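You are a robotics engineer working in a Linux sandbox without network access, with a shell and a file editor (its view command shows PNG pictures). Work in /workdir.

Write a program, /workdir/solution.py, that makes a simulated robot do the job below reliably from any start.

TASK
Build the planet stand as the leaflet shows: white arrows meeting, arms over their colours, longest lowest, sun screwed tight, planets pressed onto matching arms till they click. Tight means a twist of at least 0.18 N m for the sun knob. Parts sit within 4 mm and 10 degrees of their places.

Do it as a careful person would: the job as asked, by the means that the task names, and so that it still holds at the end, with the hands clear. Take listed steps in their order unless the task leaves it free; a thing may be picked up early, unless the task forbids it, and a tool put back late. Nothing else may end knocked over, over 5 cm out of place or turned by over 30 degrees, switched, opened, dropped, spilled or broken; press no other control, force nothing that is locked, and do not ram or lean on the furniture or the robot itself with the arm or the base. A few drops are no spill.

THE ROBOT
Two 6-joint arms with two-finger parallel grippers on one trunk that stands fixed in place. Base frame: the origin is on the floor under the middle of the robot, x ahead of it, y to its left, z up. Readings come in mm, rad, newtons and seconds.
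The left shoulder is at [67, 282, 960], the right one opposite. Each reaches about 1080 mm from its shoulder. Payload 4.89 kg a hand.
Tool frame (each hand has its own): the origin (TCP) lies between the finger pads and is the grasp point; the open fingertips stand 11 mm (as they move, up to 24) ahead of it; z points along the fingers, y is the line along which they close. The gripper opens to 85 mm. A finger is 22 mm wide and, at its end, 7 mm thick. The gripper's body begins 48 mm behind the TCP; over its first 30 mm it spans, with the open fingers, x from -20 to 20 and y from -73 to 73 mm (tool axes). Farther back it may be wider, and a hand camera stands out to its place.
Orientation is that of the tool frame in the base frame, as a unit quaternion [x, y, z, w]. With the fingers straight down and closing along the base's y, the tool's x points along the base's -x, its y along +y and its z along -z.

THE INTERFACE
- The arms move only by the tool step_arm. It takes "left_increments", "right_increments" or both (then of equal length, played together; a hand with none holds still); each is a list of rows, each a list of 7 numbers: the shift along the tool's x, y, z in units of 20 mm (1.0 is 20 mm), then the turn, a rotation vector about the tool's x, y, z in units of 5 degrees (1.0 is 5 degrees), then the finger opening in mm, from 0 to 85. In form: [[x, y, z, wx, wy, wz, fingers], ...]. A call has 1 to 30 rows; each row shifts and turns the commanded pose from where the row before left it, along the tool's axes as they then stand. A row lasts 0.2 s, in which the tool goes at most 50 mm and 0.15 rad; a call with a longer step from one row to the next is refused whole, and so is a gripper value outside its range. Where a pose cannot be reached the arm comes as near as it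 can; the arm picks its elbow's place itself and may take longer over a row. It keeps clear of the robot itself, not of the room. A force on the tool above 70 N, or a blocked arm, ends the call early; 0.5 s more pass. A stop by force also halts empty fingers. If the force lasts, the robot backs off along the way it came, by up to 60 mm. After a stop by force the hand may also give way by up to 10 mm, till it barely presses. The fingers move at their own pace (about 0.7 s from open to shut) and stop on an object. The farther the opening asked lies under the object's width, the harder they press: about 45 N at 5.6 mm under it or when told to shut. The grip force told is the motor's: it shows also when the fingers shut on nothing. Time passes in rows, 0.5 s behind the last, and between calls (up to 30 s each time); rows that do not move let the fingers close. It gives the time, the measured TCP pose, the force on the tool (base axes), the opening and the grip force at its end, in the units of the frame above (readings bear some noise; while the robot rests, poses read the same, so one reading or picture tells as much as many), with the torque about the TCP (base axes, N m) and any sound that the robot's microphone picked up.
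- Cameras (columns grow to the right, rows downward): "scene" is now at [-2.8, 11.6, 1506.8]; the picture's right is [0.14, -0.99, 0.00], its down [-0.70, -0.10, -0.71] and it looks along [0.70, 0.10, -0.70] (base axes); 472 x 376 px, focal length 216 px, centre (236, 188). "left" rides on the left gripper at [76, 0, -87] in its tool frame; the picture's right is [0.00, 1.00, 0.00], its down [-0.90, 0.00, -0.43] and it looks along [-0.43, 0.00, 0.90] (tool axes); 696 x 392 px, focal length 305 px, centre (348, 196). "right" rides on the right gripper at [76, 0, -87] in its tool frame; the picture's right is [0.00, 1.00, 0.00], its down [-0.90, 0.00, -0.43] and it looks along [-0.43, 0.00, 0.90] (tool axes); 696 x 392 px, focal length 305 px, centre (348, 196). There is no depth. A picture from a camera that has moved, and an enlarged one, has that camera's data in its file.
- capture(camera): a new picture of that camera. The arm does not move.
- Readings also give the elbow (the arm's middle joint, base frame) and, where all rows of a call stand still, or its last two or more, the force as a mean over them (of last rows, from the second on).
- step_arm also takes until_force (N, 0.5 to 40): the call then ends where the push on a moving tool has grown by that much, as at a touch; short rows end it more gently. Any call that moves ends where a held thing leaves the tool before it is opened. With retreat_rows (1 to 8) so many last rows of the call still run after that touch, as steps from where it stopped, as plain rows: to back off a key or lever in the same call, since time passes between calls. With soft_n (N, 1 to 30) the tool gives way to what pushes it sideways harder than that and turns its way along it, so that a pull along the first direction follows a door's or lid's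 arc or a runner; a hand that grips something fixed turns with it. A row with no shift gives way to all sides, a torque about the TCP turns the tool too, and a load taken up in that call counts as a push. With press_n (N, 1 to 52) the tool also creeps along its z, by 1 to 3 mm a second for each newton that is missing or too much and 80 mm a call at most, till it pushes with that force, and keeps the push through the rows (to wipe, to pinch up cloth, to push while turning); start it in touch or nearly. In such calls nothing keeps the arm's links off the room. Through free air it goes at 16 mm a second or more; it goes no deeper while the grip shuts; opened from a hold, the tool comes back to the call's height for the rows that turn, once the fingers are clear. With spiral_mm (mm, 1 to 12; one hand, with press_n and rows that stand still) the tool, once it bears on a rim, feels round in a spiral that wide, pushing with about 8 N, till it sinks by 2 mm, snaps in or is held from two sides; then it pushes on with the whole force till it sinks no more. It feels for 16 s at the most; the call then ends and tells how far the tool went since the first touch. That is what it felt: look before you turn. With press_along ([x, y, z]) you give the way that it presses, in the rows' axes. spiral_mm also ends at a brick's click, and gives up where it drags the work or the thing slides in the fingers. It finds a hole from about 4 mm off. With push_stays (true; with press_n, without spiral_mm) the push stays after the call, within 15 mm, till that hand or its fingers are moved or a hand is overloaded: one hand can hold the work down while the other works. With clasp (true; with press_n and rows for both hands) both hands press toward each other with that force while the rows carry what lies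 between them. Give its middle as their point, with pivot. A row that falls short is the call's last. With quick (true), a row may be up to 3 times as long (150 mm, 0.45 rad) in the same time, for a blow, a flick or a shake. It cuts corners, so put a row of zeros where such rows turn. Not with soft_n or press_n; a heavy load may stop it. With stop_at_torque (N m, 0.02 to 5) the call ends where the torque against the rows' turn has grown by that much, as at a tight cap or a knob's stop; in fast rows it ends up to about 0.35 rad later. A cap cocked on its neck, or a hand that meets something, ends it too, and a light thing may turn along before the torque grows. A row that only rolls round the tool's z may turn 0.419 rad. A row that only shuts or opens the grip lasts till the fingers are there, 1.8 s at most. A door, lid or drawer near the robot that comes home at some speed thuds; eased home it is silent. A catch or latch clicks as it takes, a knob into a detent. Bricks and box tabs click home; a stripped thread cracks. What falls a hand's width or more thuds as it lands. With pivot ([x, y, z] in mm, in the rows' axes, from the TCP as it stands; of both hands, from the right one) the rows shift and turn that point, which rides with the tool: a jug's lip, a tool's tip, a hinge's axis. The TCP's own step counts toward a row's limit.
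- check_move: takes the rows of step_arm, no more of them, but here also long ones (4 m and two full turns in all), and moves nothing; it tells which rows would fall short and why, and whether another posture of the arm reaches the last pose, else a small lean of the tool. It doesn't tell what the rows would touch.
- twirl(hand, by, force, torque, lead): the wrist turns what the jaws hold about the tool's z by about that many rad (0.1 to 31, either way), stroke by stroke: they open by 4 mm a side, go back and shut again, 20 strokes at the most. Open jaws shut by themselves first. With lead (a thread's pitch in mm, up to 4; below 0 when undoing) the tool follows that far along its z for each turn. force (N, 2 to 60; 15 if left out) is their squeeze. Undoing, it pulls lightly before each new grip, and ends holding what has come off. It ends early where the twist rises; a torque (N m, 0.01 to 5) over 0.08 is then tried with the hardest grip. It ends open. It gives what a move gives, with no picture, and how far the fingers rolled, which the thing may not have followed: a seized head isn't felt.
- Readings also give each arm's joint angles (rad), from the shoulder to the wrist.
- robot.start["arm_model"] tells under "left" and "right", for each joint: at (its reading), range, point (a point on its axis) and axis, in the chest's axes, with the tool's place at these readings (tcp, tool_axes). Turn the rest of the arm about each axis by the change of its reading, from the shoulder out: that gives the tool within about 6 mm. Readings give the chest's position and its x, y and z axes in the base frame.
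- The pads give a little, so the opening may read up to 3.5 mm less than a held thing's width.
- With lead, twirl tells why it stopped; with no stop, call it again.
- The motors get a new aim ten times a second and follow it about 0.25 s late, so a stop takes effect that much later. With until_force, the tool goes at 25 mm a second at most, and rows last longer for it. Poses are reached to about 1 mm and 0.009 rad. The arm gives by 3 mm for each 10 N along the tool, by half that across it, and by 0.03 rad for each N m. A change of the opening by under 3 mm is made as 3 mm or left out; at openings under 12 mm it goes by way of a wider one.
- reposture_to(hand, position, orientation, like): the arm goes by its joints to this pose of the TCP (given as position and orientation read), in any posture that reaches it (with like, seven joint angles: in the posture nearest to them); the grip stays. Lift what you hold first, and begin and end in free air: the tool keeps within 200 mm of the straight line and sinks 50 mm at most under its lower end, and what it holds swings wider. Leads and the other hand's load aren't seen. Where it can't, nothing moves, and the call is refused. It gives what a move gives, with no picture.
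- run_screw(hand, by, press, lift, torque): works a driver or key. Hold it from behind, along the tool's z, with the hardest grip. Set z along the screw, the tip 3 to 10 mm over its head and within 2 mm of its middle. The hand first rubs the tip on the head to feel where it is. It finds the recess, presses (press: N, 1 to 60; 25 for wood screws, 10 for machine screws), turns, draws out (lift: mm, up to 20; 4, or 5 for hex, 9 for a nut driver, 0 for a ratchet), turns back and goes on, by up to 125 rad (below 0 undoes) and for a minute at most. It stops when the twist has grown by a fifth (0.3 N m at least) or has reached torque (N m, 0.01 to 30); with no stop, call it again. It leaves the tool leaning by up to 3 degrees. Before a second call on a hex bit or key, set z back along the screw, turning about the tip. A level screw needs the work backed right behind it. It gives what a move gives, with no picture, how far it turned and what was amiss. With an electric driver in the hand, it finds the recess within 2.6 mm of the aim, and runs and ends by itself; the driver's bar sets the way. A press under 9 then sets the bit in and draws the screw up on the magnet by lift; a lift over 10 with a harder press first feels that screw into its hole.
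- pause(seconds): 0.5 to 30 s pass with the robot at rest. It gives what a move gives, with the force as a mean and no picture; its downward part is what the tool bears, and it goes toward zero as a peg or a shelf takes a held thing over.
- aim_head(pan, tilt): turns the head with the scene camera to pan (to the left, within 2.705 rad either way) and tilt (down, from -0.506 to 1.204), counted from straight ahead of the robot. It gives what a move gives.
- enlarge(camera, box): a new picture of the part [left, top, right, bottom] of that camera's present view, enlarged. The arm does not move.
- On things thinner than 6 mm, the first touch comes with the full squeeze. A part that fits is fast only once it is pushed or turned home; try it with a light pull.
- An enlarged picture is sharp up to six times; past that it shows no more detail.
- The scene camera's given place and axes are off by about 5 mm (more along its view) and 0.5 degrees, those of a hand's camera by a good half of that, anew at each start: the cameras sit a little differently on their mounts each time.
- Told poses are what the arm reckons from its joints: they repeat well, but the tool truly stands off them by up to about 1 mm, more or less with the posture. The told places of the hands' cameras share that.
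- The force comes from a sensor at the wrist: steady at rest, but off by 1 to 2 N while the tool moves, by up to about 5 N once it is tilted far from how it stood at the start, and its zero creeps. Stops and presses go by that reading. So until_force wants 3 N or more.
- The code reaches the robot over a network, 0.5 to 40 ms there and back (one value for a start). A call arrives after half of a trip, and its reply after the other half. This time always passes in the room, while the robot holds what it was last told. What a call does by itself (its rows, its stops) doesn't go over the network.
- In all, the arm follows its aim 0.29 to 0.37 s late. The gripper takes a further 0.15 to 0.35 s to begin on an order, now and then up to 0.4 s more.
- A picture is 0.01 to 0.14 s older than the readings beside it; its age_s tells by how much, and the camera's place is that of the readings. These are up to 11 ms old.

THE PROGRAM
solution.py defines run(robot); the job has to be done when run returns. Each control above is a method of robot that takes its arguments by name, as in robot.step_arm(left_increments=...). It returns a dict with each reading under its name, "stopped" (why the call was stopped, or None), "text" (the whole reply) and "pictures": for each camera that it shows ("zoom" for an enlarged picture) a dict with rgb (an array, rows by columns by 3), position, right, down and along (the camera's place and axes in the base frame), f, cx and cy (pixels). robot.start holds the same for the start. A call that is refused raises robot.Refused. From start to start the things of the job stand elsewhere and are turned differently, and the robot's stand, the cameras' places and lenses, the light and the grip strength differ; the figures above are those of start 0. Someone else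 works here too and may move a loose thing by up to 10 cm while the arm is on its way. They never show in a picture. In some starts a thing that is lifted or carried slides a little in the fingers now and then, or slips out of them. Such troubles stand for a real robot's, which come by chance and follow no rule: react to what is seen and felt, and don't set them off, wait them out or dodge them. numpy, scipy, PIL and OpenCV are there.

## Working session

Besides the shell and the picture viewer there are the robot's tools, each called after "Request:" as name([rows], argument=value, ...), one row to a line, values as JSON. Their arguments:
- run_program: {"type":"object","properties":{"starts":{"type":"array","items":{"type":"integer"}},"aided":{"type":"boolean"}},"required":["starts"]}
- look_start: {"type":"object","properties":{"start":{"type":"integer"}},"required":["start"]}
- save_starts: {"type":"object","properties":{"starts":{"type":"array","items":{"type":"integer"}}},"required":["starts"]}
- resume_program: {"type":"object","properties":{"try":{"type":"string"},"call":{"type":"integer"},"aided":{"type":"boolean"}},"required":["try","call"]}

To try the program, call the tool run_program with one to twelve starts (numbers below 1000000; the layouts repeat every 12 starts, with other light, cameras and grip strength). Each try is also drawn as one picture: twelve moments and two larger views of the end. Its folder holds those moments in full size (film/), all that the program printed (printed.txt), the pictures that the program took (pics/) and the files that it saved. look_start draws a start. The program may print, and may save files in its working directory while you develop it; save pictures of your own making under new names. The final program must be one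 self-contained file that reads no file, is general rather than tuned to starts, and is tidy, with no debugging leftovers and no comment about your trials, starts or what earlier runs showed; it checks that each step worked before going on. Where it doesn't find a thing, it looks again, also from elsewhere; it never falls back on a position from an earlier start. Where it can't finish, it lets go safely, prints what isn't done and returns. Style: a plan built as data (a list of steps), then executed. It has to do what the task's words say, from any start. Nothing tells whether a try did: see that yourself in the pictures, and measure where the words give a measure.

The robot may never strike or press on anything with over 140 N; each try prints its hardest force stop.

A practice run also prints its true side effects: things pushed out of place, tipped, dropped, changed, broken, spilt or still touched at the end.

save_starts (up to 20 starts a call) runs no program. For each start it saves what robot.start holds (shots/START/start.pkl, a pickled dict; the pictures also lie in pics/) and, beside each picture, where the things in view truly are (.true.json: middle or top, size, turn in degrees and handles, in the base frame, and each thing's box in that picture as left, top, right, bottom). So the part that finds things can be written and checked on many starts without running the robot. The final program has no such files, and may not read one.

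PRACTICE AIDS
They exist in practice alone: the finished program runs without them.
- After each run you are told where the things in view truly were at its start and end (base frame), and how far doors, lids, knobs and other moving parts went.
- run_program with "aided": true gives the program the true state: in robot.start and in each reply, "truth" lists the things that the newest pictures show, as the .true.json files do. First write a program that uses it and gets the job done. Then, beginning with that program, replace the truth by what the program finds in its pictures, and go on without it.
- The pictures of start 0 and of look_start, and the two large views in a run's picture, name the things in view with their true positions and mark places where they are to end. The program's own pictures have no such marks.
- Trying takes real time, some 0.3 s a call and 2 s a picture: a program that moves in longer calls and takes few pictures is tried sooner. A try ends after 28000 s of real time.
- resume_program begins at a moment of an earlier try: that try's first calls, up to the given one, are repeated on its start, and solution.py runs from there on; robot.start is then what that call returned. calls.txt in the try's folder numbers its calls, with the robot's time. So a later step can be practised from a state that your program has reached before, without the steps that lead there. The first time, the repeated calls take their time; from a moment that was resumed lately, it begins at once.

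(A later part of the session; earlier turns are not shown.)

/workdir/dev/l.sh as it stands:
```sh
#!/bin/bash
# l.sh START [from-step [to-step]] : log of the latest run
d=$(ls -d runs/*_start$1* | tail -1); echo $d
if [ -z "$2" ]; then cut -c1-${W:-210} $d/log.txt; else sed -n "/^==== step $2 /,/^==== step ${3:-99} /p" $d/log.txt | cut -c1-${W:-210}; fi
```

Request:
run_program(starts=[0,1,2,3,4,5,6,7,8,9,10,11])

```text
start 0: the program ran to its end; ended at 1169 s after 723 calls; force stops 0; side effects: none; picture: runs/027_start0/film.png
truly, at the start (base frame, mm): zodiac dial middle [861.0, 295.0, 755.0], turned -8.0 degrees; blue planet arm middle [768.0, -117.0, 764.0], turned 91.0 degrees; brass spacer middle [699.0, -225.0, 754.0], turned 130.0 degrees; orange planet arm middle [882.0, -161.0, 764.0], turned -94.0 degrees; brass spacer middle [993.0, -338.0, 745.0], turned 138.0 degrees; red planet arm middle [661.0, 45.0, 764.0], turned 169.0 degrees; brass spacer middle [926.0, -294.0, 754.0], turned 18.0 degrees; green planet arm middle [690.0, 205.0, 764.0], turned 96.0 degrees; brass spacer middle [698.0, -90.0, 754.0], turned 161.0 degrees; grey planet arm middle [938.0, -114.0, 764.0], turned -75.0 degrees; brass spacer middle [773.0, -249.0, 754.0], turned 114.0 degrees; blue planet middle [681.0, 424.0, 765.0], turned -90.0 degrees; orange planet middle [893.0, 531.0, 757.0], turned 67.0 degrees; green planet middle [862.0, 493.0, 762.0], turned 3.0 degrees; grey planet middle [893.0, 423.0, 760.0], turned -149.0 degrees; sun knob middle [686.0, 335.0, 768.0], turned 95.0 degrees
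truly, at the end (base frame, mm): zodiac dial middle [860.0, 85.0, 779.0], turned -90.0 degrees; blue planet arm middle [860.0, 142.0, 801.0], turned 90.0 degrees; orange planet arm middle [902.0, 61.0, 820.0], turned -30.0 degrees; brass spacer middle [860.0, 85.0, 840.0], turned 167.0 degrees; red planet arm middle [825.0, 65.0, 840.0], turned -150.0 degrees; green planet arm middle [888.0, 101.0, 860.0], turned 30.0 degrees; brass spacer middle [860.0, 84.0, 801.0], turned 26.0 degrees; grey planet arm middle [860.0, 61.0, 880.0], turned -90.0 degrees; blue planet middle [860.0, 207.0, 828.0], turned 153.0 degrees; red planet middle [784.0, 41.0, 864.0], turned 161.0 degrees; green planet middle [922.0, 120.0, 885.0], turned -59.0 degrees; sun knob middle [860.0, 85.0, 910.0], turned 69.0 degrees
[338 457s] spacer: the spacer has slipped out of the fingers
[723 1169s] The stand is built.

start 1: the program ran to its end; ended at 1151 s after 725 calls; force stops 0; side effects: none; picture: runs/027_start1/film.png
truly, at the start (base frame, mm): zodiac dial middle [890.0, 280.0, 755.0], turned -65.0 degrees; blue planet arm middle [887.0, -384.0, 764.0], turned -86.0 degrees; brass spacer middle [676.0, -380.0, 754.0], turned -108.0 degrees; orange planet arm middle [792.0, -367.0, 764.0], turned -52.0 degrees; brass spacer middle [880.0, -224.0, 754.0], turned -90.0 degrees; red planet arm middle [825.0, -196.0, 764.0], turned -90.0 degrees; brass spacer middle [729.0, -254.0, 754.0], turned -7.0 degrees; green planet arm middle [685.0, -143.0, 764.0], turned -142.0 degrees; brass spacer middle [935.0, -275.0, 754.0], turned 170.0 degrees; grey planet arm middle [917.0, -112.0, 764.0], turned 18.0 degrees; brass spacer middle [656.0, -266.0, 752.0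], turned 69.0 degrees; blue planet middle [712.0, 176.0, 765.0], turned -17.0 degrees; orange planet middle [707.0, 314.0, 765.0], turned -170.0 degrees; red planet middle [683.0, 486.0, 752.0], turned 45.0 degrees; green planet middle [750.0, 490.0, 752.0], turned 91.0 degrees; grey planet middle [838.0, 417.0, 760.0], turned -76.0 degrees
truly, at the end (base frame, mm): zodiac dial middle [860.0, 34.0, 779.0], turned -90.0 degrees; blue planet arm middle [860.0, 91.0, 801.0], turned 89.0 degrees; red planet arm middle [825.0, 14.0, 840.0], turned -151.0 degrees; green planet arm middle [888.0, 49.0, 860.0], turned 29.0 degrees; grey planet arm middle [859.0, 10.0, 880.0], turned -91.0 degrees; blue planet middle [861.0, 155.0, 828.0], turned 170.0 degrees; green planet middle [923.0, 68.0, 885.0], turned 29.0 degrees; sun knob middle [860.0, 34.0, 910.0], turned 34.0 degrees
[290 379s] spacer: the spacer has moved
[725 1151s] The stand is built.

start 2: the program ran to its end; ended at 1743 s after 1046 calls; force stops 0; side effects: none; picture: runs/027_start2/film.png
truly, at the start (base frame, mm): zodiac dial middle [871.0, 211.0, 755.0], turned 171.0 degrees; blue planet arm middle [703.0, -44.0, 764.0], turned 64.0 degrees; brass spacer middle [722.0, -352.0, 754.0], turned -3.0 degrees; orange planet arm middle [882.0, -262.0, 764.0], turned -94.0 degrees; brass spacer middle [914.0, -401.0, 754.0], turned -135.0 degrees; red planet arm middle [793.0, -245.0, 764.0], turned 118.0 degrees; brass spacer middle [668.0, -371.0, 754.0], turned -173.0 degrees; green planet arm middle [672.0, -254.0, 764.0], turned -106.0 degrees; brass spacer middle [824.0, -443.0, 750.0], turned 108.0 degrees; grey planet arm middle [944.0, -230.0, 764.0], turned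 -92.0 degrees; brass spacer middle [834.0, -345.0, 754.0], turned 155.0 degrees; blue planet middle [731.0, 427.0, 754.0], turned 111.0 degrees; orange planet middle [874.0, 415.0, 757.0], turned 62.0 degrees; red planet middle [730.0, 328.0, 761.0], turned 14.0 degrees; green planet middle [669.0, 294.0, 763.0], turned 106.0 degrees; grey planet middle [703.0, 151.0, 760.0], turned 151.0 degrees
truly, at the end (base frame, mm): zodiac dial middle [871.0, -34.0, 779.0], turned -110.0 degrees; blue planet arm middle [892.0, 19.0, 801.0], turned 69.0 degrees; orange planet arm middle [902.0, -72.0, 820.0], turned -52.0 degrees; red planet arm middle [832.0, -40.0, 840.0], turned -171.0 degrees; grey planet arm middle [863.0, -57.0, 880.0], turned -112.0 degrees; blue planet middle [915.0, 79.0, 828.0], turned -179.0 degrees; orange planet middle [936.0, -116.0, 848.0], turned -95.0 degrees; red planet middle [785.0, -48.0, 864.0], turned 137.0 degrees; green planet middle [614.0, 279.0, 753.0], turned 28.0 degrees; sun knob middle [872.0, -35.0, 910.0], turned 63.0 degrees
[207 296s] spacer: the post is not where it should be
[619 982s] sun: the sun does not get tight
[744 1164s] sun: the sun does not get tight
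[816 1281s] sun: the sun is not between the fingers
[921 1458s] green planet: the green planet has slid in the fingers
[935 1526s] red planet: the green planet has slipped out of the fingers
[1046 1743s] Not done: green planet

start 3: the program ran to its end; ended at 1087 s after 651 calls; force stops 0; side effects: none; picture: runs/027_start3/film.png
truly, at the start (base frame, mm): zodiac dial middle [911.0, 283.0, 755.0], turned 81.0 degrees; blue planet arm middle [693.0, -126.0, 764.0], turned -163.0 degrees; orange planet arm middle [882.0, -212.0, 764.0], turned -94.0 degrees; brass spacer middle [801.0, -93.0, 754.0], turned -17.0 degrees; red planet arm middle [809.0, -242.0, 764.0], turned 89.0 degrees; brass spacer middle [718.0, -261.0, 754.0], turned -30.0 degrees; green planet arm middle [685.0, 78.0, 764.0], turned 128.0 degrees; brass spacer middle [673.0, -234.0, 754.0], turned 69.0 degrees; grey planet arm middle [932.0, -151.0, 764.0], turned -96.0 degrees; brass spacer middle [654.0, -37.0, 751.0], turned 27.0 degrees; blue planet middle [691.0, 437.0, 765.0], turned 36.0 degrees; orange planet middle [962.0, 441.0, 765.0], turned 25.0 degrees; red planet middle [775.0, 529.0, 752.0], turned -108.0 degrees; green planet middle [600.0, 408.0, 752.0], turned -21.0 degrees; grey planet middle [862.0, 426.0, 760.0], turned 77.0 degrees; sun knob middle [756.0, 318.0, 768.0], turned -146.0 degrees
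truly, at the end (base frame, mm): zodiac dial middle [860.0, 34.0, 779.0], turned -90.0 degrees; blue planet arm middle [860.0, 91.0, 801.0], turned 90.0 degrees; orange planet arm middle [901.0, 9.0, 820.0], turned -31.0 degrees; brass spacer middle [861.0, 34.0, 840.0], turned -19.0 degrees; red planet arm middle [825.0, 15.0, 840.0], turned -151.0 degrees; brass spacer middle [860.0, 34.0, 860.0], turned -136.0 degrees; green planet arm middle [888.0, 49.0, 860.0], turned 28.0 degrees; grey planet arm middle [859.0, 10.0, 880.0], turned -92.0 degrees; brass spacer middle [860.0, 34.0, 821.0], turned -147.0 degrees; blue planet middle [861.0, 156.0, 828.0], turned 146.0 degrees; orange planet middle [949.0, -20.0, 849.0], turned 119.0 degrees; red planet middle [783.0, -8.0, 864.0], turned 90.0 degrees; sun knob middle [860.0, 34.0, 910.0], turned 38.0 degrees
[651 1087s] The stand is built.

start 4: the program ran to its end; ended at 147 s after 83 calls; force stops 0; side effects: planet arm blue is still touched; picture: runs/027_start4/film.png
truly, at the start (base frame, mm): zodiac dial middle [890.0, 330.0, 755.0], turned -65.0 degrees; blue planet arm middle [689.0, -156.0, 764.0], turned 45.0 degrees; brass spacer middle [946.0, -178.0, 754.0], turned -38.0 degrees; orange planet arm middle [882.0, -162.0, 764.0], turned -94.0 degrees; brass spacer middle [859.0, -268.0, 754.0], turned 58.0 degrees; red planet arm middle [825.0, -146.0, 764.0], turned -90.0 degrees; brass spacer middle [787.0, -297.0, 754.0], turned -93.0 degrees; green planet arm middle [693.0, 115.0, 764.0], turned -72.0 degrees; brass spacer middle [780.0, -87.0, 754.0], turned -90.0 degrees; grey planet arm middle [717.0, -11.0, 764.0], turned 94.0 degrees; brass spacer middle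 [835.0, -329.0, 754.0], turned -56.0 degrees; blue planet middle [692.0, 497.0, 765.0], turned 76.0 degrees; orange planet middle [924.0, 476.0, 766.0], turned -85.0 degrees; red planet middle [635.0, 285.0, 752.0], turned -173.0 degrees; green planet middle [631.0, 444.0, 753.0], turned -145.0 degrees; grey planet middle [883.0, 470.0, 764.0], turned -90.0 degrees
truly, at the end (base frame, mm): zodiac dial middle [860.0, 85.0, 779.0], turned -90.0 degrees; blue planet arm middle [438.0, -382.0, 1044.0], turned 38.0 degrees; brass spacer middle [946.0, -178.0, 754.0], turned -38.0 degrees; orange planet arm middle [882.0, -162.0, 764.0], turned -94.0 degrees; red planet arm middle [825.0, -146.0, 764.0], turned -90.0 degrees; green planet arm middle [693.0, 115.0, 764.0], turned -72.0 degrees; brass spacer middle [780.0, -87.0, 754.0], turned -90.0 degrees; grey planet arm middle [717.0, -11.0, 764.0], turned 94.0 degrees; brass spacer middle [835.0, -329.0, 754.0], turned -56.0 degrees; blue planet middle [692.0, 497.0, 765.0], turned 76.0 degrees; orange planet middle [924.0, 476.0, 766.0], turned -85.0 degrees; grey planet middle [883.0, 470.0, 764.0], turned -90.0 degrees; sun knob middle [669.0, 349.0, 768.0], turned 77.0 degrees
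[70 96s] blue arm: the blue arm has slid in the fingers
[83 147s] Not done: blue arm, spacer, orange arm, spacer, red arm, spacer, green arm, spacer, grey arm, spacer, sun, grey planet, green planet, red planet, orange planet, blue planet

start 5: the program ran to its end; ended at 474 s after 290 calls; force stops 0; side effects: none; picture: runs/027_start5/film.png
truly, at the start (base frame, mm): zodiac dial middle [851.0, 271.0, 755.0], turned -172.0 degrees; blue planet arm middle [766.0, -169.0, 764.0], turned 95.0 degrees; brass spacer middle [863.0, -109.0, 754.0], turned -150.0 degrees; orange planet arm middle [690.0, -203.0, 764.0], turned 62.0 degrees; brass spacer middle [935.0, -275.0, 754.0], turned 81.0 degrees; red planet arm middle [825.0, -196.0, 764.0], turned -90.0 degrees; brass spacer middle [984.0, -340.0, 752.0], turned -101.0 degrees; green planet arm middle [640.0, -325.0, 761.0], turned -157.0 degrees; grey planet arm middle [812.0, -304.0, 764.0], turned 170.0 degrees; brass spacer middle [649.0, -92.0, 750.0], turned -92.0 degrees; blue planet middle [796.0, 401.0, 765.0], turned 179.0 degrees; orange planet middle [846.0, 507.0, 757.0], turned 94.0 degrees; red planet middle [673.0, 299.0, 761.0], turned 7.0 degrees; green planet middle [719.0, 367.0, 763.0], turned 175.0 degrees; grey planet middle [1030.0, 473.0, 751.0], turned -49.0 degrees; sun knob middle [719.0, 159.0, 768.0], turned -159.0 degrees
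truly, at the end (base frame, mm): zodiac dial middle [860.0, 35.0, 779.0], turned -90.0 degrees; blue planet arm middle [860.0, 92.0, 801.0], turned 90.0 degrees; brass spacer middle [863.0, -109.0, 754.0], turned -150.0 degrees; orange planet arm middle [902.0, 10.0, 820.0], turned -30.0 degrees; brass spacer middle [860.0, 35.0, 821.0], turned 111.0 degrees; red planet arm middle [824.0, 14.0, 839.0], turned -150.0 degrees; brass spacer middle [984.0, -340.0, 752.0], turned -101.0 degrees; green planet arm middle [640.0, -325.0, 761.0], turned -157.0 degrees; brass spacer middle [721.0, -292.0, 754.0], turned -104.0 degrees; grey planet arm middle [812.0, -304.0, 764.0], turned 170.0 degrees; brass spacer middle [860.0, 34.0, 801.0], turned 143.0 degrees; sun knob middle [719.0, 159.0, 768.0], turned -159.0 degrees
[77 102s] blue arm: the blue arm has moved
[225 332s] spacer: the spacer cannot be grasped where it lies
[238 359s] spacer: the spacer cannot be grasped where it lies
[250 385s] spacer: the spacer cannot be grasped where it lies
[263 412s] spacer: the spacer cannot be grasped where it lies
[275 438s] spacer: the spacer cannot be grasped where it lies
[287 464s] spacer: the spacer cannot be grasped where it lies
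[290 474s] Not done: spacer, green arm, spacer, grey arm, spacer, sun, grey planet, green planet, red planet, orange planet, blue planet

start 6: the program ran to its end; ended at 1299 s after 811 calls; force stops 0; side effects: none; picture: runs/027_start6/film.png
truly, at the start (base frame, mm): zodiac dial middle [886.0, 298.0, 755.0], turned 4.0 degrees; blue planet arm middle [767.0, -167.0, 764.0], turned 99.0 degrees; brass spacer middle [726.0, -48.0, 754.0], turned 40.0 degrees; orange planet arm middle [854.0, -94.0, 764.0], turned -53.0 degrees; brass spacer middle [902.0, -208.0, 754.0], turned -50.0 degrees; red planet arm middle [656.0, 39.0, 764.0], turned -171.0 degrees; brass spacer middle [874.0, -271.0, 754.0], turned -107.0 degrees; green planet arm middle [804.0, -322.0, 764.0], turned -59.0 degrees; brass spacer middle [646.0, -34.0, 745.0], turned 12.0 degrees; grey planet arm middle [944.0, -130.0, 764.0], turned -92.0 degrees; brass spacer middle [703.0, -156.0, 754.0], turned -96.0 degrees; blue planet middle [665.0, 415.0, 765.0], turned 43.0 degrees; red planet middle [685.0, 209.0, 761.0], turned 104.0 degrees; green planet middle [790.0, 522.0, 752.0], turned 107.0 degrees; grey planet middle [711.0, 300.0, 760.0], turned 169.0 degrees; sun knob middle [727.0, 483.0, 768.0], turned 177.0 degrees
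truly, at the end (base frame, mm): zodiac dial middle [861.0, 84.0, 779.0], turned -90.0 degrees; blue planet arm middle [861.0, 141.0, 801.0], turned 90.0 degrees; red planet arm middle [826.0, 64.0, 840.0], turned -151.0 degrees; green planet arm middle [889.0, 100.0, 860.0], turned 29.0 degrees; grey planet arm middle [861.0, 60.0, 880.0], turned -91.0 degrees; blue planet middle [861.0, 206.0, 827.0], turned -180.0 degrees; red planet middle [785.0, 41.0, 864.0], turned 168.0 degrees; sun knob middle [861.0, 84.0, 910.0], turned 60.0 degrees
[579 885s] sun: the sun does not get tight
[662 1017s] green planet: the green planet cannot be grasped where it lies
[671 1033s] green planet: the green planet cannot be grasped where it lies
[681 1052s] green planet: the green planet cannot be grasped where it lies
[690 1067s] green planet: the green planet cannot be grasped where it lies
[699 1083s] green planet: the green planet cannot be grasped where it lies
[708 1101s] green planet: the green planet cannot be grasped where it lies
[811 1298s] Not done: green planet

start 7: the program ran to its end; ended at 1172 s after 705 calls; force stops 0; side effects: none; picture: runs/027_start7/film.png
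truly, at the start (base frame, mm): zodiac dial middle [890.0, 380.0, 755.0], turned -65.0 degrees; blue planet arm middle [685.0, -181.0, 764.0], turned -161.0 degrees; brass spacer middle [778.0, -63.0, 754.0], turned 15.0 degrees; orange planet arm middle [882.0, -112.0, 764.0], turned -94.0 degrees; brass spacer middle [850.0, -10.0, 754.0], turned 140.0 degrees; red planet arm middle [825.0, -96.0, 764.0], turned -90.0 degrees; brass spacer middle [714.0, -261.0, 754.0], turned -134.0 degrees; green planet arm middle [688.0, -43.0, 764.0], turned -94.0 degrees; brass spacer middle [659.0, -295.0, 750.0], turned -50.0 degrees; grey planet arm middle [944.0, -80.0, 764.0], turned -92.0 degrees; brass spacer middle [812.0, -247.0, 754.0], turned -144.0 degrees; blue planet middle [681.0, 211.0, 765.0], turned -44.0 degrees; orange planet middle [735.0, 274.0, 765.0], turned 98.0 degrees; red planet middle [644.0, 289.0, 752.0], turned -140.0 degrees; green planet middle [749.0, 454.0, 763.0], turned -99.0 degrees; sun knob middle [695.0, 379.0, 768.0], turned -136.0 degrees
truly, at the end (base frame, mm): zodiac dial middle [860.0, 134.0, 779.0], turned -91.0 degrees; blue planet arm middle [860.0, 191.0, 801.0], turned 90.0 degrees; orange planet arm middle [901.0, 109.0, 820.0], turned -31.0 degrees; red planet arm middle [825.0, 115.0, 840.0], turned -151.0 degrees; brass spacer middle [860.0, 135.0, 840.0], turned 78.0 degrees; green planet arm middle [888.0, 150.0, 860.0], turned 29.0 degrees; brass spacer middle [859.0, 135.0, 821.0], turned 96.0 degrees; grey planet arm middle [859.0, 110.0, 880.0], turned -91.0 degrees; brass spacer middle [860.0, 134.0, 801.0], turned -145.0 degrees; blue planet middle [860.0, 256.0, 828.0], turned 168.0 degrees; red planet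 middle [783.0, 92.0, 864.0], turned 180.0 degrees; green planet middle [923.0, 169.0, 885.0], turned 105.0 degrees; sun knob middle [860.0, 134.0, 910.0], turned 60.0 degrees
[282 426s] grey arm: the grey arm has slipped out of the fingers
[533 882s] grey planet: the fingers met something at the grey planet
[548 906s] grey planet: the fingers met something at the grey planet
[613 1014s] red planet: the red planet cannot be grasped where it lies
[705 1172s] The stand is built.

start 8: the program ran to its end; ended at 954 s after 619 calls; force stops 0; side effects: none; picture: runs/027_start8/film.png
truly, at the start (base frame, mm): zodiac dial middle [959.0, 362.0, 755.0], turned 81.0 degrees; blue planet arm middle [944.0, -315.0, 761.0], turned -113.0 degrees; brass spacer middle [988.0, -99.0, 754.0], turned 169.0 degrees; orange planet arm middle [932.0, -112.0, 764.0], turned -94.0 degrees; brass spacer middle [910.0, -203.0, 754.0], turned -115.0 degrees; red planet arm middle [806.0, -161.0, 764.0], turned -99.0 degrees; brass spacer middle [744.0, -199.0, 754.0], turned -106.0 degrees; green planet arm middle [727.0, -41.0, 764.0], turned -153.0 degrees; brass spacer middle [699.0, -207.0, 750.0], turned 163.0 degrees; grey planet arm middle [705.0, 133.0, 764.0], turned 156.0 degrees; brass spacer middle [801.0, -299.0, 745.0], turned -75.0 degrees; blue planet middle [842.0, 575.0, 754.0], turned 107.0 degrees; orange planet middle [827.0, 450.0, 766.0], turned 125.0 degrees; red planet middle [663.0, 332.0, 752.0], turned -20.0 degrees; green planet middle [752.0, 328.0, 763.0], turned -103.0 degrees; grey planet middle [955.0, 525.0, 760.0], turned 35.0 degrees
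truly, at the end (base frame, mm): zodiac dial middle [910.0, 134.0, 779.0], turned -90.0 degrees; blue planet arm middle [910.0, 192.0, 801.0], turned 90.0 degrees; orange planet arm middle [952.0, 110.0, 821.0], turned -30.0 degrees; red planet arm middle [875.0, 114.0, 841.0], turned -150.0 degrees; green planet arm middle [938.0, 151.0, 861.0], turned 30.0 degrees; grey planet arm middle [910.0, 110.0, 881.0], turned -90.0 degrees; brass spacer middle [842.0, -205.0, 762.0], turned 165.0 degrees; blue planet middle [842.0, 575.0, 754.0], turned 107.0 degrees; orange planet middle [827.0, 450.0, 766.0], turned 125.0 degrees; red planet middle [663.0, 332.0, 752.0], turned -20.0 degrees; green planet middle [752.0, 327.0, 763.0], turned -103.0 degrees; grey planet middle [955.0, 525.0, 760.0], turned 35.0 degrees; sun knob middle [806.0, 279.0, 768.0], turned -86.0 degrees
[121 180s] spacer: the spacer has slipped out of the fingers
[381 582s] spacer: the spacer has moved
[433 667s] spacer: the spacer is not to be found
[469 713s] spacer: the spacer has moved
[518 793s] spacer: the spacer is not to be found
[568 864s] spacer: the spacer is not to be found
[616 948s] spacer: the spacer is not to be found
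[619 954s] Not done: spacer, sun, grey planet, green planet, red planet, orange planet, blue planet

start 9: the program ran to its end; ended at 1244 s after 753 calls; force stops 0; side effects: none; picture: runs/027_start9/film.png
truly, at the start (base frame, mm): zodiac dial middle [865.0, 216.0, 755.0], turned -175.0 degrees; blue planet arm middle [768.0, -271.0, 764.0], turned -87.0 degrees; brass spacer middle [861.0, -399.0, 754.0], turned -21.0 degrees; orange planet arm middle [882.0, -262.0, 764.0], turned -94.0 degrees; brass spacer middle [717.0, -110.0, 754.0], turned -49.0 degrees; red planet arm middle [825.0, -246.0, 764.0], turned -90.0 degrees; brass spacer middle [661.0, -263.0, 754.0], turned 42.0 degrees; green planet arm middle [684.0, 34.0, 764.0], turned 118.0 degrees; brass spacer middle [686.0, -198.0, 754.0], turned 166.0 degrees; grey planet arm middle [945.0, -416.0, 764.0], turned 101.0 degrees; brass spacer middle [727.0, -394.0, 754.0], turned -176.0 degrees; blue planet middle [741.0, 323.0, 765.0], turned -176.0 degrees; orange planet middle [842.0, 370.0, 765.0], turned 105.0 degrees; red planet middle [722.0, 131.0, 761.0], turned 91.0 degrees; green planet middle [997.0, 394.0, 752.0], turned 51.0 degrees; grey planet middle [708.0, 193.0, 760.0], turned 73.0 degrees
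truly, at the end (base frame, mm): zodiac dial middle [860.0, -15.0, 779.0], turned -90.0 degrees; blue planet arm middle [860.0, 42.0, 801.0], turned 90.0 degrees; red planet arm middle [825.0, -35.0, 840.0], turned -151.0 degrees; green planet arm middle [889.0, 0.0, 860.0], turned 29.0 degrees; grey planet arm middle [859.0, -40.0, 880.0], turned -91.0 degrees; blue planet middle [861.0, 106.0, 828.0], turned 169.0 degrees; green planet middle [997.0, 394.0, 752.0], turned 51.0 degrees; sun knob middle [860.0, -15.0, 910.0], turned 117.0 degrees
[284 410s] grey arm: the grey arm has moved
[585 913s] green planet: the green planet cannot be grasped where it lies
[597 941s] green planet: the green planet cannot be grasped where it lies
[610 969s] green planet: the green planet cannot be grasped where it lies
[624 999s] green planet: the green planet cannot be grasped where it lies
[636 1027s] green planet: the green planet cannot be grasped where it lies
[648 1055s] green planet: the green planet cannot be grasped where it lies
[753 1244s] Not done: green planet

start 10: the program ran to its end; ended at 1809 s after 1178 calls; force stops 0; side effects: none; picture: runs/027_start10/film.png
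truly, at the start (base frame, mm): zodiac dial middle [928.0, 218.0, 755.0], turned -113.0 degrees; blue planet arm middle [818.0, -271.0, 764.0], turned -87.0 degrees; brass spacer middle [776.0, -139.0, 754.0], turned 150.0 degrees; orange planet arm middle [932.0, -262.0, 764.0], turned -94.0 degrees; brass spacer middle [934.0, -375.0, 754.0], turned -159.0 degrees; red planet arm middle [826.0, -432.0, 764.0], turned -129.0 degrees; brass spacer middle [997.0, -416.0, 754.0], turned -99.0 degrees; green planet arm middle [693.0, -271.0, 761.0], turned -142.0 degrees; brass spacer middle [914.0, -428.0, 754.0], turned 178.0 degrees; grey planet arm middle [747.0, -73.0, 764.0], turned -36.0 degrees; brass spacer middle [705.0, -387.0, 752.0], turned -165.0 degrees; blue planet middle [962.0, 421.0, 755.0], turned 139.0 degrees; orange planet middle [852.0, 426.0, 756.0], turned 64.0 degrees; red planet middle [737.0, 225.0, 761.0], turned -91.0 degrees; green planet middle [772.0, 381.0, 763.0], turned 77.0 degrees; grey planet middle [788.0, 261.0, 760.0], turned -128.0 degrees
truly, at the end (base frame, mm): zodiac dial middle [910.0, -16.0, 779.0], turned -91.0 degrees; blue planet arm middle [910.0, 41.0, 801.0], turned 89.0 degrees; red planet arm middle [874.0, -35.0, 840.0], turned -151.0 degrees; green planet arm middle [938.0, 0.0, 860.0], turned 28.0 degrees; grey planet arm middle [909.0, -40.0, 880.0], turned -92.0 degrees; blue planet middle [911.0, 106.0, 828.0], turned 37.0 degrees; sun knob middle [909.0, -16.0, 910.0], turned 46.0 degrees
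[72 95s] blue arm: the blue arm has slipped out of the fingers
[179 271s] orange arm: the orange arm is not to be found
[285 430s] red arm: the red arm is not to be found
[338 498s] spacer: the spacer has moved
[907 1349s] sun: the sun does not get tight
[1128 1727s] blue planet: the blue planet is not properly in the hand
[1178 1809s] The stand is built.

start 11: the program ran to its end; ended at 149 s after 100 calls; force stops 0; side effects: none; picture: runs/027_start11/film.png
truly, at the start (base frame, mm): zodiac dial middle [876.0, 399.0, 755.0], turned -8.0 degrees; blue planet arm middle [683.0, 112.0, 764.0], turned 136.0 degrees; brass spacer middle [896.0, -228.0, 754.0], turned -80.0 degrees; orange planet arm middle [882.0, -112.0, 764.0], turned -94.0 degrees; red planet arm middle [784.0, -211.0, 764.0], turned 10.0 degrees; brass spacer middle [662.0, -179.0, 754.0], turned 98.0 degrees; green planet arm middle [894.0, -1.0, 764.0], turned 5.0 degrees; brass spacer middle [761.0, -74.0, 754.0], turned 0.0 degrees; grey planet arm middle [695.0, -79.0, 764.0], turned 145.0 degrees; brass spacer middle [668.0, -291.0, 751.0], turned -177.0 degrees; blue planet middle [733.0, 285.0, 765.0], turned -31.0 degrees; orange planet middle [832.0, 579.0, 755.0], turned 126.0 degrees; red planet middle [748.0, 511.0, 761.0], turned -49.0 degrees; grey planet middle [883.0, 520.0, 764.0], turned -90.0 degrees; sun knob middle [639.0, 416.0, 760.0], turned -139.0 degrees
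truly, at the end (base frame, mm): zodiac dial middle [876.0, 399.0, 755.0], turned -8.0 degrees; blue planet arm middle [683.0, 112.0, 764.0], turned 136.0 degrees; brass spacer middle [896.0, -228.0, 754.0], turned -80.0 degrees; orange planet arm middle [882.0, -112.0, 764.0], turned -94.0 degrees; brass spacer middle [890.0, -296.0, 750.0], turned -31.0 degrees; red planet arm middle [784.0, -211.0, 764.0], turned 10.0 degrees; green planet arm middle [894.0, -1.0, 764.0], turned 5.0 degrees; grey planet arm middle [695.0, -79.0, 764.0], turned 145.0 degrees; brass spacer middle [668.0, -291.0, 751.0], turned -177.0 degrees; blue planet middle [733.0, 285.0, 765.0], turned -31.0 degrees; orange planet middle [832.0, 579.0, 755.0], turned 126.0 degrees; red planet middle [748.0, 511.0, 761.0], turned -49.0 degrees; green planet middle [927.0, 642.0, 753.0], turned -82.0 degrees; grey planet middle [883.0, 520.0, 764.0], turned -90.0 degrees; sun knob middle [639.0, 416.0, 760.0], turned -139.0 degrees
[32 38s] dial: the dial has moved
[45 59s] dial: the dial has moved
[58 79s] dial: the dial has moved
[71 99s] dial: the dial has moved
[84 119s] dial: the dial has moved
[97 139s] dial: the dial has moved
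[100 149s] Not done: dial, blue arm, spacer, orange arm, spacer, red arm, spacer, green arm, spacer, grey arm, spacer, sun, grey planet, green planet, red planet, orange planet, blue planet
```

```bash
cd /workdir; for s in 0 1 2 3 4 5 6 7 8 9 10 11; do grep -H "^   base" runs/027_start$s/log.txt | cut -c1-150; done; ls runs/027_start0; grep -h "stroke" runs/027_start2/log.txt | grep twist | awk '{printf "%s:%s ",$2,$4}'; for s in 0 1 3 6 7 9 10; do echo; echo "== $s"; grep -h "^   stroke" runs/027_start$s/log.txt | awk '{printf "%s:%s ",$2,$4}'; done
```

```text
runs/027_start0/log.txt:   base [859.75  84.19 773.06] 90.0 tray [817.91  84.41 749.06] ['leaflet', 'wall']
runs/027_start1/log.txt:   base [860.88  33.6  772.7 ] 90.3 tray [820.28  32.66 748.7 ] ['leaflet', 'wall']
runs/027_start2/log.txt:   base [860.6  -15.71 771.88] 90.2 tray [817.49 -15.05 747.88] ['leaflet', 'wall', 'wall']
runs/027_start3/log.txt:   base [860.79  34.24 771.63] 90.0 tray [818.91  31.2  747.63] ['leaflet', 'wall']
runs/027_start4/log.txt:   base [860.34  84.7  771.98] 90.0 tray [819.8   83.47 747.98] ['leaflet', 'wall']
runs/027_start5/log.txt:   base [861.1   33.91 772.06] 90.0 tray [820.2   31.17 748.06] ['wall']
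runs/027_start6/log.txt:   base [860.18  84.61 773.1 ] 90.1 tray [818.94  82.03 749.1 ] ['leaflet', 'wall']
runs/027_start7/log.txt:   base [859.77 134.28 773.43] 90.1 tray [819.2  132.93 749.43] ['leaflet', 'wall']
runs/027_start8/log.txt:   base [909.99 133.71 773.01] 89.8 tray [868.6  131.45 749.01] ['leaflet', 'wall']
runs/027_start9/log.txt:   base [860.4  -14.66 771.35] 89.9 tray [818.24 -13.43 747.35] ['leaflet', 'wall']
runs/027_start10/log.txt:   base [911.05 -15.07 771.85] 90.1 tray [869.42 -12.87 747.85] ['leaflet', 'wall']
runs/027_start11/log.txt:   base [861.03 134.17 783.12] 89.8 tray [820.01 131.76 759.12] ['leaflet', 'wall']
calls.txt
film
film.png
fits
ft.txt
log.txt
pics
printed.txt
round113.pkl
round136.pkl
round172.pkl
round196.pkl
round231.pkl
round255.pkl
round284.pkl
round30.pkl
round307.pkl
round332.pkl
round359.pkl
round388.pkl
round562.pkl
round589.pkl
round616.pkl
round645.pkl
round663.pkl
round69.pkl
round697.pkl
solution.py
state0.pkl
state1.pkl
state10.pkl
state11.pkl
state12.pkl
state13.pkl
state14.pkl
state15.pkl
state16.pkl
state2.pkl
state3.pkl
state4.pkl
state5.pkl
state6.pkl
state7.pkl
state8.pkl
state9.pkl
survey27.jpg
survey27.pkl
survey356.jpg
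survey356.pkl
609s:rest<feel<twist<stroke 613s:rest<feel<twist<stroke 140:-0.03 625s:rest<feel<twist<stroke 628s:rest<feel<twist<stroke 140:0.10 642s:rest<feel<twist<stroke 646s:rest<feel<twist<stroke 140:0.04 659s:rest<feel<twist<stroke 662s:rest<feel<twist<stroke 140:0.04 674s:rest<feel<twist<stroke 677s:rest<feel<twist<stroke 140:0.04 689s:rest<feel<twist<stroke 693s:rest<feel<twist<stroke 140:0.07 706s:rest<feel<twist<stroke 709s:rest<feel<twist<stroke 140:0.05 723s:rest<feel<twist<stroke 726s:rest<feel<twist<stroke 140:0.08 739s:rest<feel<twist<stroke 742s:rest<feel<twist<stroke 140:0.02 756s:rest<feel<twist<stroke 759s:rest<feel<twist<stroke 140:0.09 774s:rest<feel<twist<stroke 777s:rest<feel<twist<stroke 140:0.04 790s:rest<feel<twist<stroke 792s:rest<feel<twist<stroke 140:0.03 806s:rest<feel<twist<stroke 809s:rest<feel<twist<stroke 140:0.05 822s:rest<feel<twist<stroke 826s:rest<feel<twist<stroke 140:0.06 838s:rest<feel<twist<stroke 841s:rest<feel<twist<stroke 140:0.04 856s:rest<feel<twist<stroke 860s:rest<feel<twist<stroke 140:0.20 869s:rest<feel<twist<stroke 873s:rest<feel<twist<stroke 30:0.13 882s:rest<feel<twist<stroke 884s:rest<feel<twist<stroke 30:0.22 892s:rest<feel<twist<stroke 894s:rest<feel<twist<stroke 30:0.16 904s:rest<feel<twist<stroke 908s:rest<feel<twist<stroke 30:0.15 914s:rest<feel<twist<stroke 917s:rest<feel<twist<stroke 30:0.20 926s:rest<feel<twist<stroke 929s:rest<feel<twist<stroke 30:0.21 938s:rest<feel<twist<stroke 940s:rest<feel<twist<stroke 30:0.26 947s:rest<feel<twist<stroke 950s:rest<feel<twist<stroke 30:0.30 958s:rest<feel<twist<stroke 961s:rest<feel<twist<stroke 30:0.23 969s:rest<feel<twist<stroke 971s:rest<feel<twist<stroke 30:0.26 980s:rest<feel<twist<stroke 982s:rest<feel<twist<stroke 30:0.28 1034s:rest<feel<twist<stroke 1037s:rest<feel<twist<stroke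 150:0.17 1047s:rest<feel<twist<stroke 1049s:rest<feel<twist<stroke 30:0.18 1056s:rest<feel<twist<stroke 1059s:rest<feel<twist<stroke 30:0.19 1066s:rest<feel<twist<stroke 1069s:rest<feel<twist<stroke 30:0.24 1078s:rest<feel<twist<stroke 1081s:rest<feel<twist<stroke 30:0.25 1089s:rest<feel<twist<stroke 1092s:rest<feel<twist<stroke 30:0.19 1099s:rest<feel<twist<stroke 1102s:rest<feel<twist<stroke 30:0.22 1110s:rest<feel<twist<stroke 1113s:rest<feel<twist<stroke 30:0.21 1122s:rest<feel<twist<stroke 1124s:rest<feel<twist<stroke 30:0.21 1131s:rest<feel<twist<stroke 1134s:rest<feel<twist<stroke 30:0.24 1142s:rest<feel<twist<stroke 1145s:rest<feel<twist<stroke 30:0.17 1152s:rest<feel<twist<stroke 1155s:rest<feel<twist<stroke 30:0.22 1161s:rest<feel<twist<stroke 1164s:rest<feel<twist<stroke 30:0.19 1218s:rest<feel<twist<stroke 1222s:rest<feel<twist<stroke 140:0.47 1232s:rest<feel<twist<stroke 1235s:rest<feel<twist<stroke 30:0.44 1246s:rest<feel<twist<stroke 1250s:rest<feel<twist<stroke 30:0.04 1259s:rest<feel<twist<stroke 1262s:rest<feel<twist<stroke 30:0.22 1272s:rest<feel<twist<stroke 1275s:rest<feel<twist<stroke 30:0.12 1332s:rest<feel<twist<stroke 1335s:rest<feel<twist<stroke 150:0.37 1344s:rest<feel<twist<stroke 1347s:rest<feel<twist<stroke 30:0.31 1355s:rest<feel<twist<stroke 1358s:rest<feel<twist<stroke 30:0.31 1368s:rest<feel<twist<stroke 1371s:rest<feel<twist<stroke 30:0.38 
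== 0
170:0.02 170:0.04 170:0.05 170:0.03 170:0.03 170:0.04 170:-0.02 170:0.03 170:0.08 170:0.01 170:0.02 170:-0.00 170:0.20 30:0.27 30:0.93 30:0.94 30:0.87 
== 1
160:0.02 160:0.04 160:0.03 160:0.02 160:0.02 160:0.05 160:0.03 160:0.05 160:0.04 160:0.05 160:0.03 160:0.01 160:0.02 160:0.23 30:0.32 30:0.40 30:0.47 
== 3
160:-0.00 160:0.04 160:0.00 160:-0.01 160:0.05 160:0.04 160:0.03 160:0.01 160:-0.11 160:0.06 160:0.02 160:0.09 160:0.01 160:0.17 30:0.75 30:0.79 30:0.64 
== 6
170:0.04 170:0.00 170:0.04 170:0.07 170:0.02 170:0.02 170:0.02 170:0.05 170:-0.01 170:-0.04 170:0.02 170:-0.03 170:0.13 30:0.23 30:0.28 30:0.24 30:0.30 30:0.26 30:0.31 30:0.24 30:0.32 30:0.32 170:0.30 30:0.35 30:0.32 30:0.30 
== 7
180:0.01 180:0.06 180:0.01 180:0.03 180:0.05 180:-0.01 180:0.03 180:0.00 180:0.01 180:-0.01 180:0.02 180:0.08 180:0.27 30:0.50 30:0.54 30:0.54 
== 9
140:0.01 140:-0.05 140:0.03 140:0.03 140:0.05 140:0.06 140:0.05 140:0.02 140:0.05 140:0.04 140:-0.04 140:-0.06 140:0.03 140:-0.04 140:0.00 140:0.15 30:0.40 30:0.43 30:0.35 
== 10
120:0.09 120:0.09 120:0.04 120:0.10 120:-0.06 120:0.09 120:-0.01 120:0.01 120:0.01 120:0.03 120:0.06 120:-0.03 120:0.06 120:0.06 120:0.03 120:-0.04 120:0.00 120:0.06 120:0.16 30:0.18 30:0.31 30:0.18 30:0.18 30:0.24 30:0.19 30:0.19 30:0.21 30:0.18 30:0.23 30:0.11 30:0.22 30:0.19 30:0.20 30:0.26 30:0.18 30:0.20 30:0.23 30:0.28 30:0.20 30:0.21 30:0.24 30:0.18 30:0.27 30:0.22 120:0.37 30:0.48 30:0.48 30:0.44 
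```

```bash
cd /workdir; W=200 dev/l.sh "11" | sed -n 1,45p
```

```text
runs/027_start11
1 2s l get_ready<_get_ready n=7  399.9 409.9 1089.3 F 0.4 0.5 0.6 T -0.05 0.05 0.0 w 85.2 0.1  
2 3s l rest<get_ready<_get_ready n=1  400.1 409.8 1089.3 F 0.8 0.4 0.7 T -0.04 0.11 0.0 w 85.2 0.1  
   fit1 calibrate finger marks q=0.61 at [ 400.23  411.84 1087.69] d [-0.02  2.09 -1.74] rot [ 0.01 -0.01  0.01] tilt 179.9 yaw 180.0
5 7s r get_ready<_get_ready n=12  400.2 -409.5 1090.2 F -0.4 0.6 -0.5 T -0.08 -0.03 -0.01 w 85.2 0.1  
6 8s r rest<get_ready<_get_ready n=1  400.4 -409.6 1090.3 F 0.0 0.5 -0.7 T -0.06 0.03 0.0 w 85.2 0.0  
   fit2 calibrate finger marks q=1.00 at [ 398.49 -406.83 1092.08] d [-1.98  1.98  2.84] rot [-0.06 -0.04  0.01] tilt 179.8 yaw 179.9
   fit3 spot_base marble q=0.92 at [859.49 125.17 768.83] d [-6.51 -0.83 -5.17] rot [-0. -0.  0.] tilt 0.0 yaw 0.0
   fit4 find_fixtures tray q=0.82 at [818.02 121.67 744.83] d [-1.47 -3.51  0.  ] rot [-0.   -0.   -0.57] tilt 0.0 yaw 89.4
16 14s l travel<go_and_look<measure_base n=18  829.1 144.8 976.3 F 0.9 0.1 0.8 T -0.02 0.1 0.0 w 85.2 0.2  
   fit5 spot_base marble q=0.90 at [861.84 134.37 781.52] d [-6.05  2.4  12.69] rot [ 0. -0.  0.] tilt 0.0 yaw 0.0
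   fit6 measure_base base q=0.86 at [861.03 134.17 783.12] d [-0.81 -0.2   1.6 ] rot [ 0.   -0.    0.85] tilt 0.0 yaw 89.8
20 19s l travel<park<get_ready n=18  399.7 408.8 1082.8 F 0.5 0.1 1.1 T 0.0 0.07 0.0 w 85.2 0.0  
   fit7 get_ready base q=0.85 at [857.18 125.1  770.9 ] d [ -3.85  -9.07 -12.22] rot [-0.  0.  0.] tilt 0.0 yaw 89.8
   fit8 find_fixtures tray q=0.83 at [820.01 131.76 759.12] d [-3.33 -2.48  0.  ] rot [-0.   -0.   -0.54] tilt 0.0 yaw 89.5
   spotted 17 of 17 missing []
   base [861.03 134.17 783.12] 89.8 tray [820.01 131.76 759.12] ['leaflet', 'wall']
==== step 0 dial call 26 time 19.3
27 31s l travel<go_and_look<locate n=18  871.1 403.9 857.5 F 0.5 0.3 1.2 T -0.04 0.07 0.0 w 85.2 0.1  
   fit9 look_round tray q=0.80 at [820.85 135.01 759.12] d [0.83 3.24 0.  ] rot [ 0.   -0.    0.38] tilt 0.0 yaw 89.8
   fit10 locate dial q=0.93 at [877.46 398.47 767.1 ] d [-2.55 -2.04 -0.02] rot [-0.01 -0.04  4.5 ] tilt 0.0 yaw 172.5
   grasp dial 4.7 left (36, 0) 1.6s
30 38s l travel<close_in<take_hold n=20  871.6 394.6 828.6 F 0.2 1.2 -0.1 T -0.11 -0.01 -0.04 w 46.4 0.0  
   fit11 close_in dial q=0.76 at [871.63 394.92 767.04] d [-5.83 -3.55 -0.06] rot [0.   0.03 0.46] tilt 0.0 yaw 173.0
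## [32] dial: the dial has moved
33 40s l rest<get_clear n=3  871.7 394.5 828.6 F 0.1 0.8 -0.1 T -0.08 -0.01 -0.03 w 46.4 0.0  
34 43s l shift<get_clear n=3 {'until_force': 12} 871.7 394.6 878.0 F 0.3 -0.3 -0.8 T 0.08 -0.04 0.05 w 46.4 0.1  
35 47s l travel<go_and_look<measure_base n=16  842.4 164.8 991.8 F 0.0 0.4 1.3 T -0.06 0.03 -0.01 w 46.4 0.1  
36 49s l rest<grip<go_and_look<measure_base n=1  842.3 164.9 991.4 F 0.7 0.7 1.0 T -0.1 0.12 -0.01 w 85.2 0.1  
   fit12 spot_base marble q=0.95 at [861.53 133.43 782.2 ] d [-0.17 -0.08 -0.92] rot [ 0. -0. -0.] tilt 0.0 yaw -0.0
   fit13 measure_base base q=0.92 at [861.12 133.28 782.58] d [-0.4  -0.15  0.38] rot [ 0.   -0.   -0.12] tilt 0.0 yaw 89.9
40 52s l travel<go_and_look<locate n=10  869.4 405.9 858.6 F 0.4 0.5 1.0 T -0.06 0.06 0.0 w 85.2 0.1  
   fit14 look_round tray q=1.00 at [820.37 134.59 759.12] d [-0.48 -0.42 -0.  ] rot [-0.    0.    0.21] tilt 0.0 yaw 90.0
   fit15 locate dial q=0.93 at [877.17 398.04 767.06] d [-1.95 -2.1  -0.05] rot [-0.01 -0.03  4.53] tilt 0.0 yaw 172.5
   grasp dial 4.7 left (36, 0) 1.6s
43 59s l travel<close_in<take_hold n=16  870.9 393.6 827.6 F 0.8 0.5 0.3 T -0.07 0.1 0.03 w 46.4 0.0  
   fit16 close_in dial q=0.78 at [871.29 394.8  767.  ] d [-5.88 -3.24 -0.07] rot [-0.    0.03  0.35] tilt 0.0 yaw 172.9
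## [45] dial: the dial has moved
46 61s l rest<get_clear n=3  871.0 393.4 827.6 F 1.0 0.5 0.4 T -0.06 0.13 0.04 w 46.4 0.1  
47 63s l shift<get_clear n=3 {'until_force': 12} 871.0 393.5 877.5 F 0.6 -0.4 -0.2 T 0.06 0.05 0.06 w 46.4 0.1  
48 68s l travel<go_and_look<measure_base n=16  842.9 163.4 990.3 F 0.1 0.8 0.1 T -0.11 0.04 -0.01 w 46.4 0.1  
49 69s l rest<grip<go_and_look<measure_base n=1  843.0 163.4 990.5 F 0.5 1.0 0.0 T -0.13 0.09 -0.01 w 85.2 0.2  
   fit17 spot_base marble q=0.94 at [861.17 133.85 782.17] d [ 0.05  0.57 -0.41] rot [ 0. -0. -0.] tilt 0.0 yaw -0.0
   fit18 measure_base base q=0.92 at [860.72 133.65 782.69] d [-0.45 -0.2   0.52] rot [ 0.   -0.   -0.13] tilt 0.0 yaw 89.9
53 73s l travel<go_and_look<locate n=10  869.2 404.8 858.7 F 0.1 -0.1 1.3 T 0.03 0.01 0.0 w 85.2 0.1  
```

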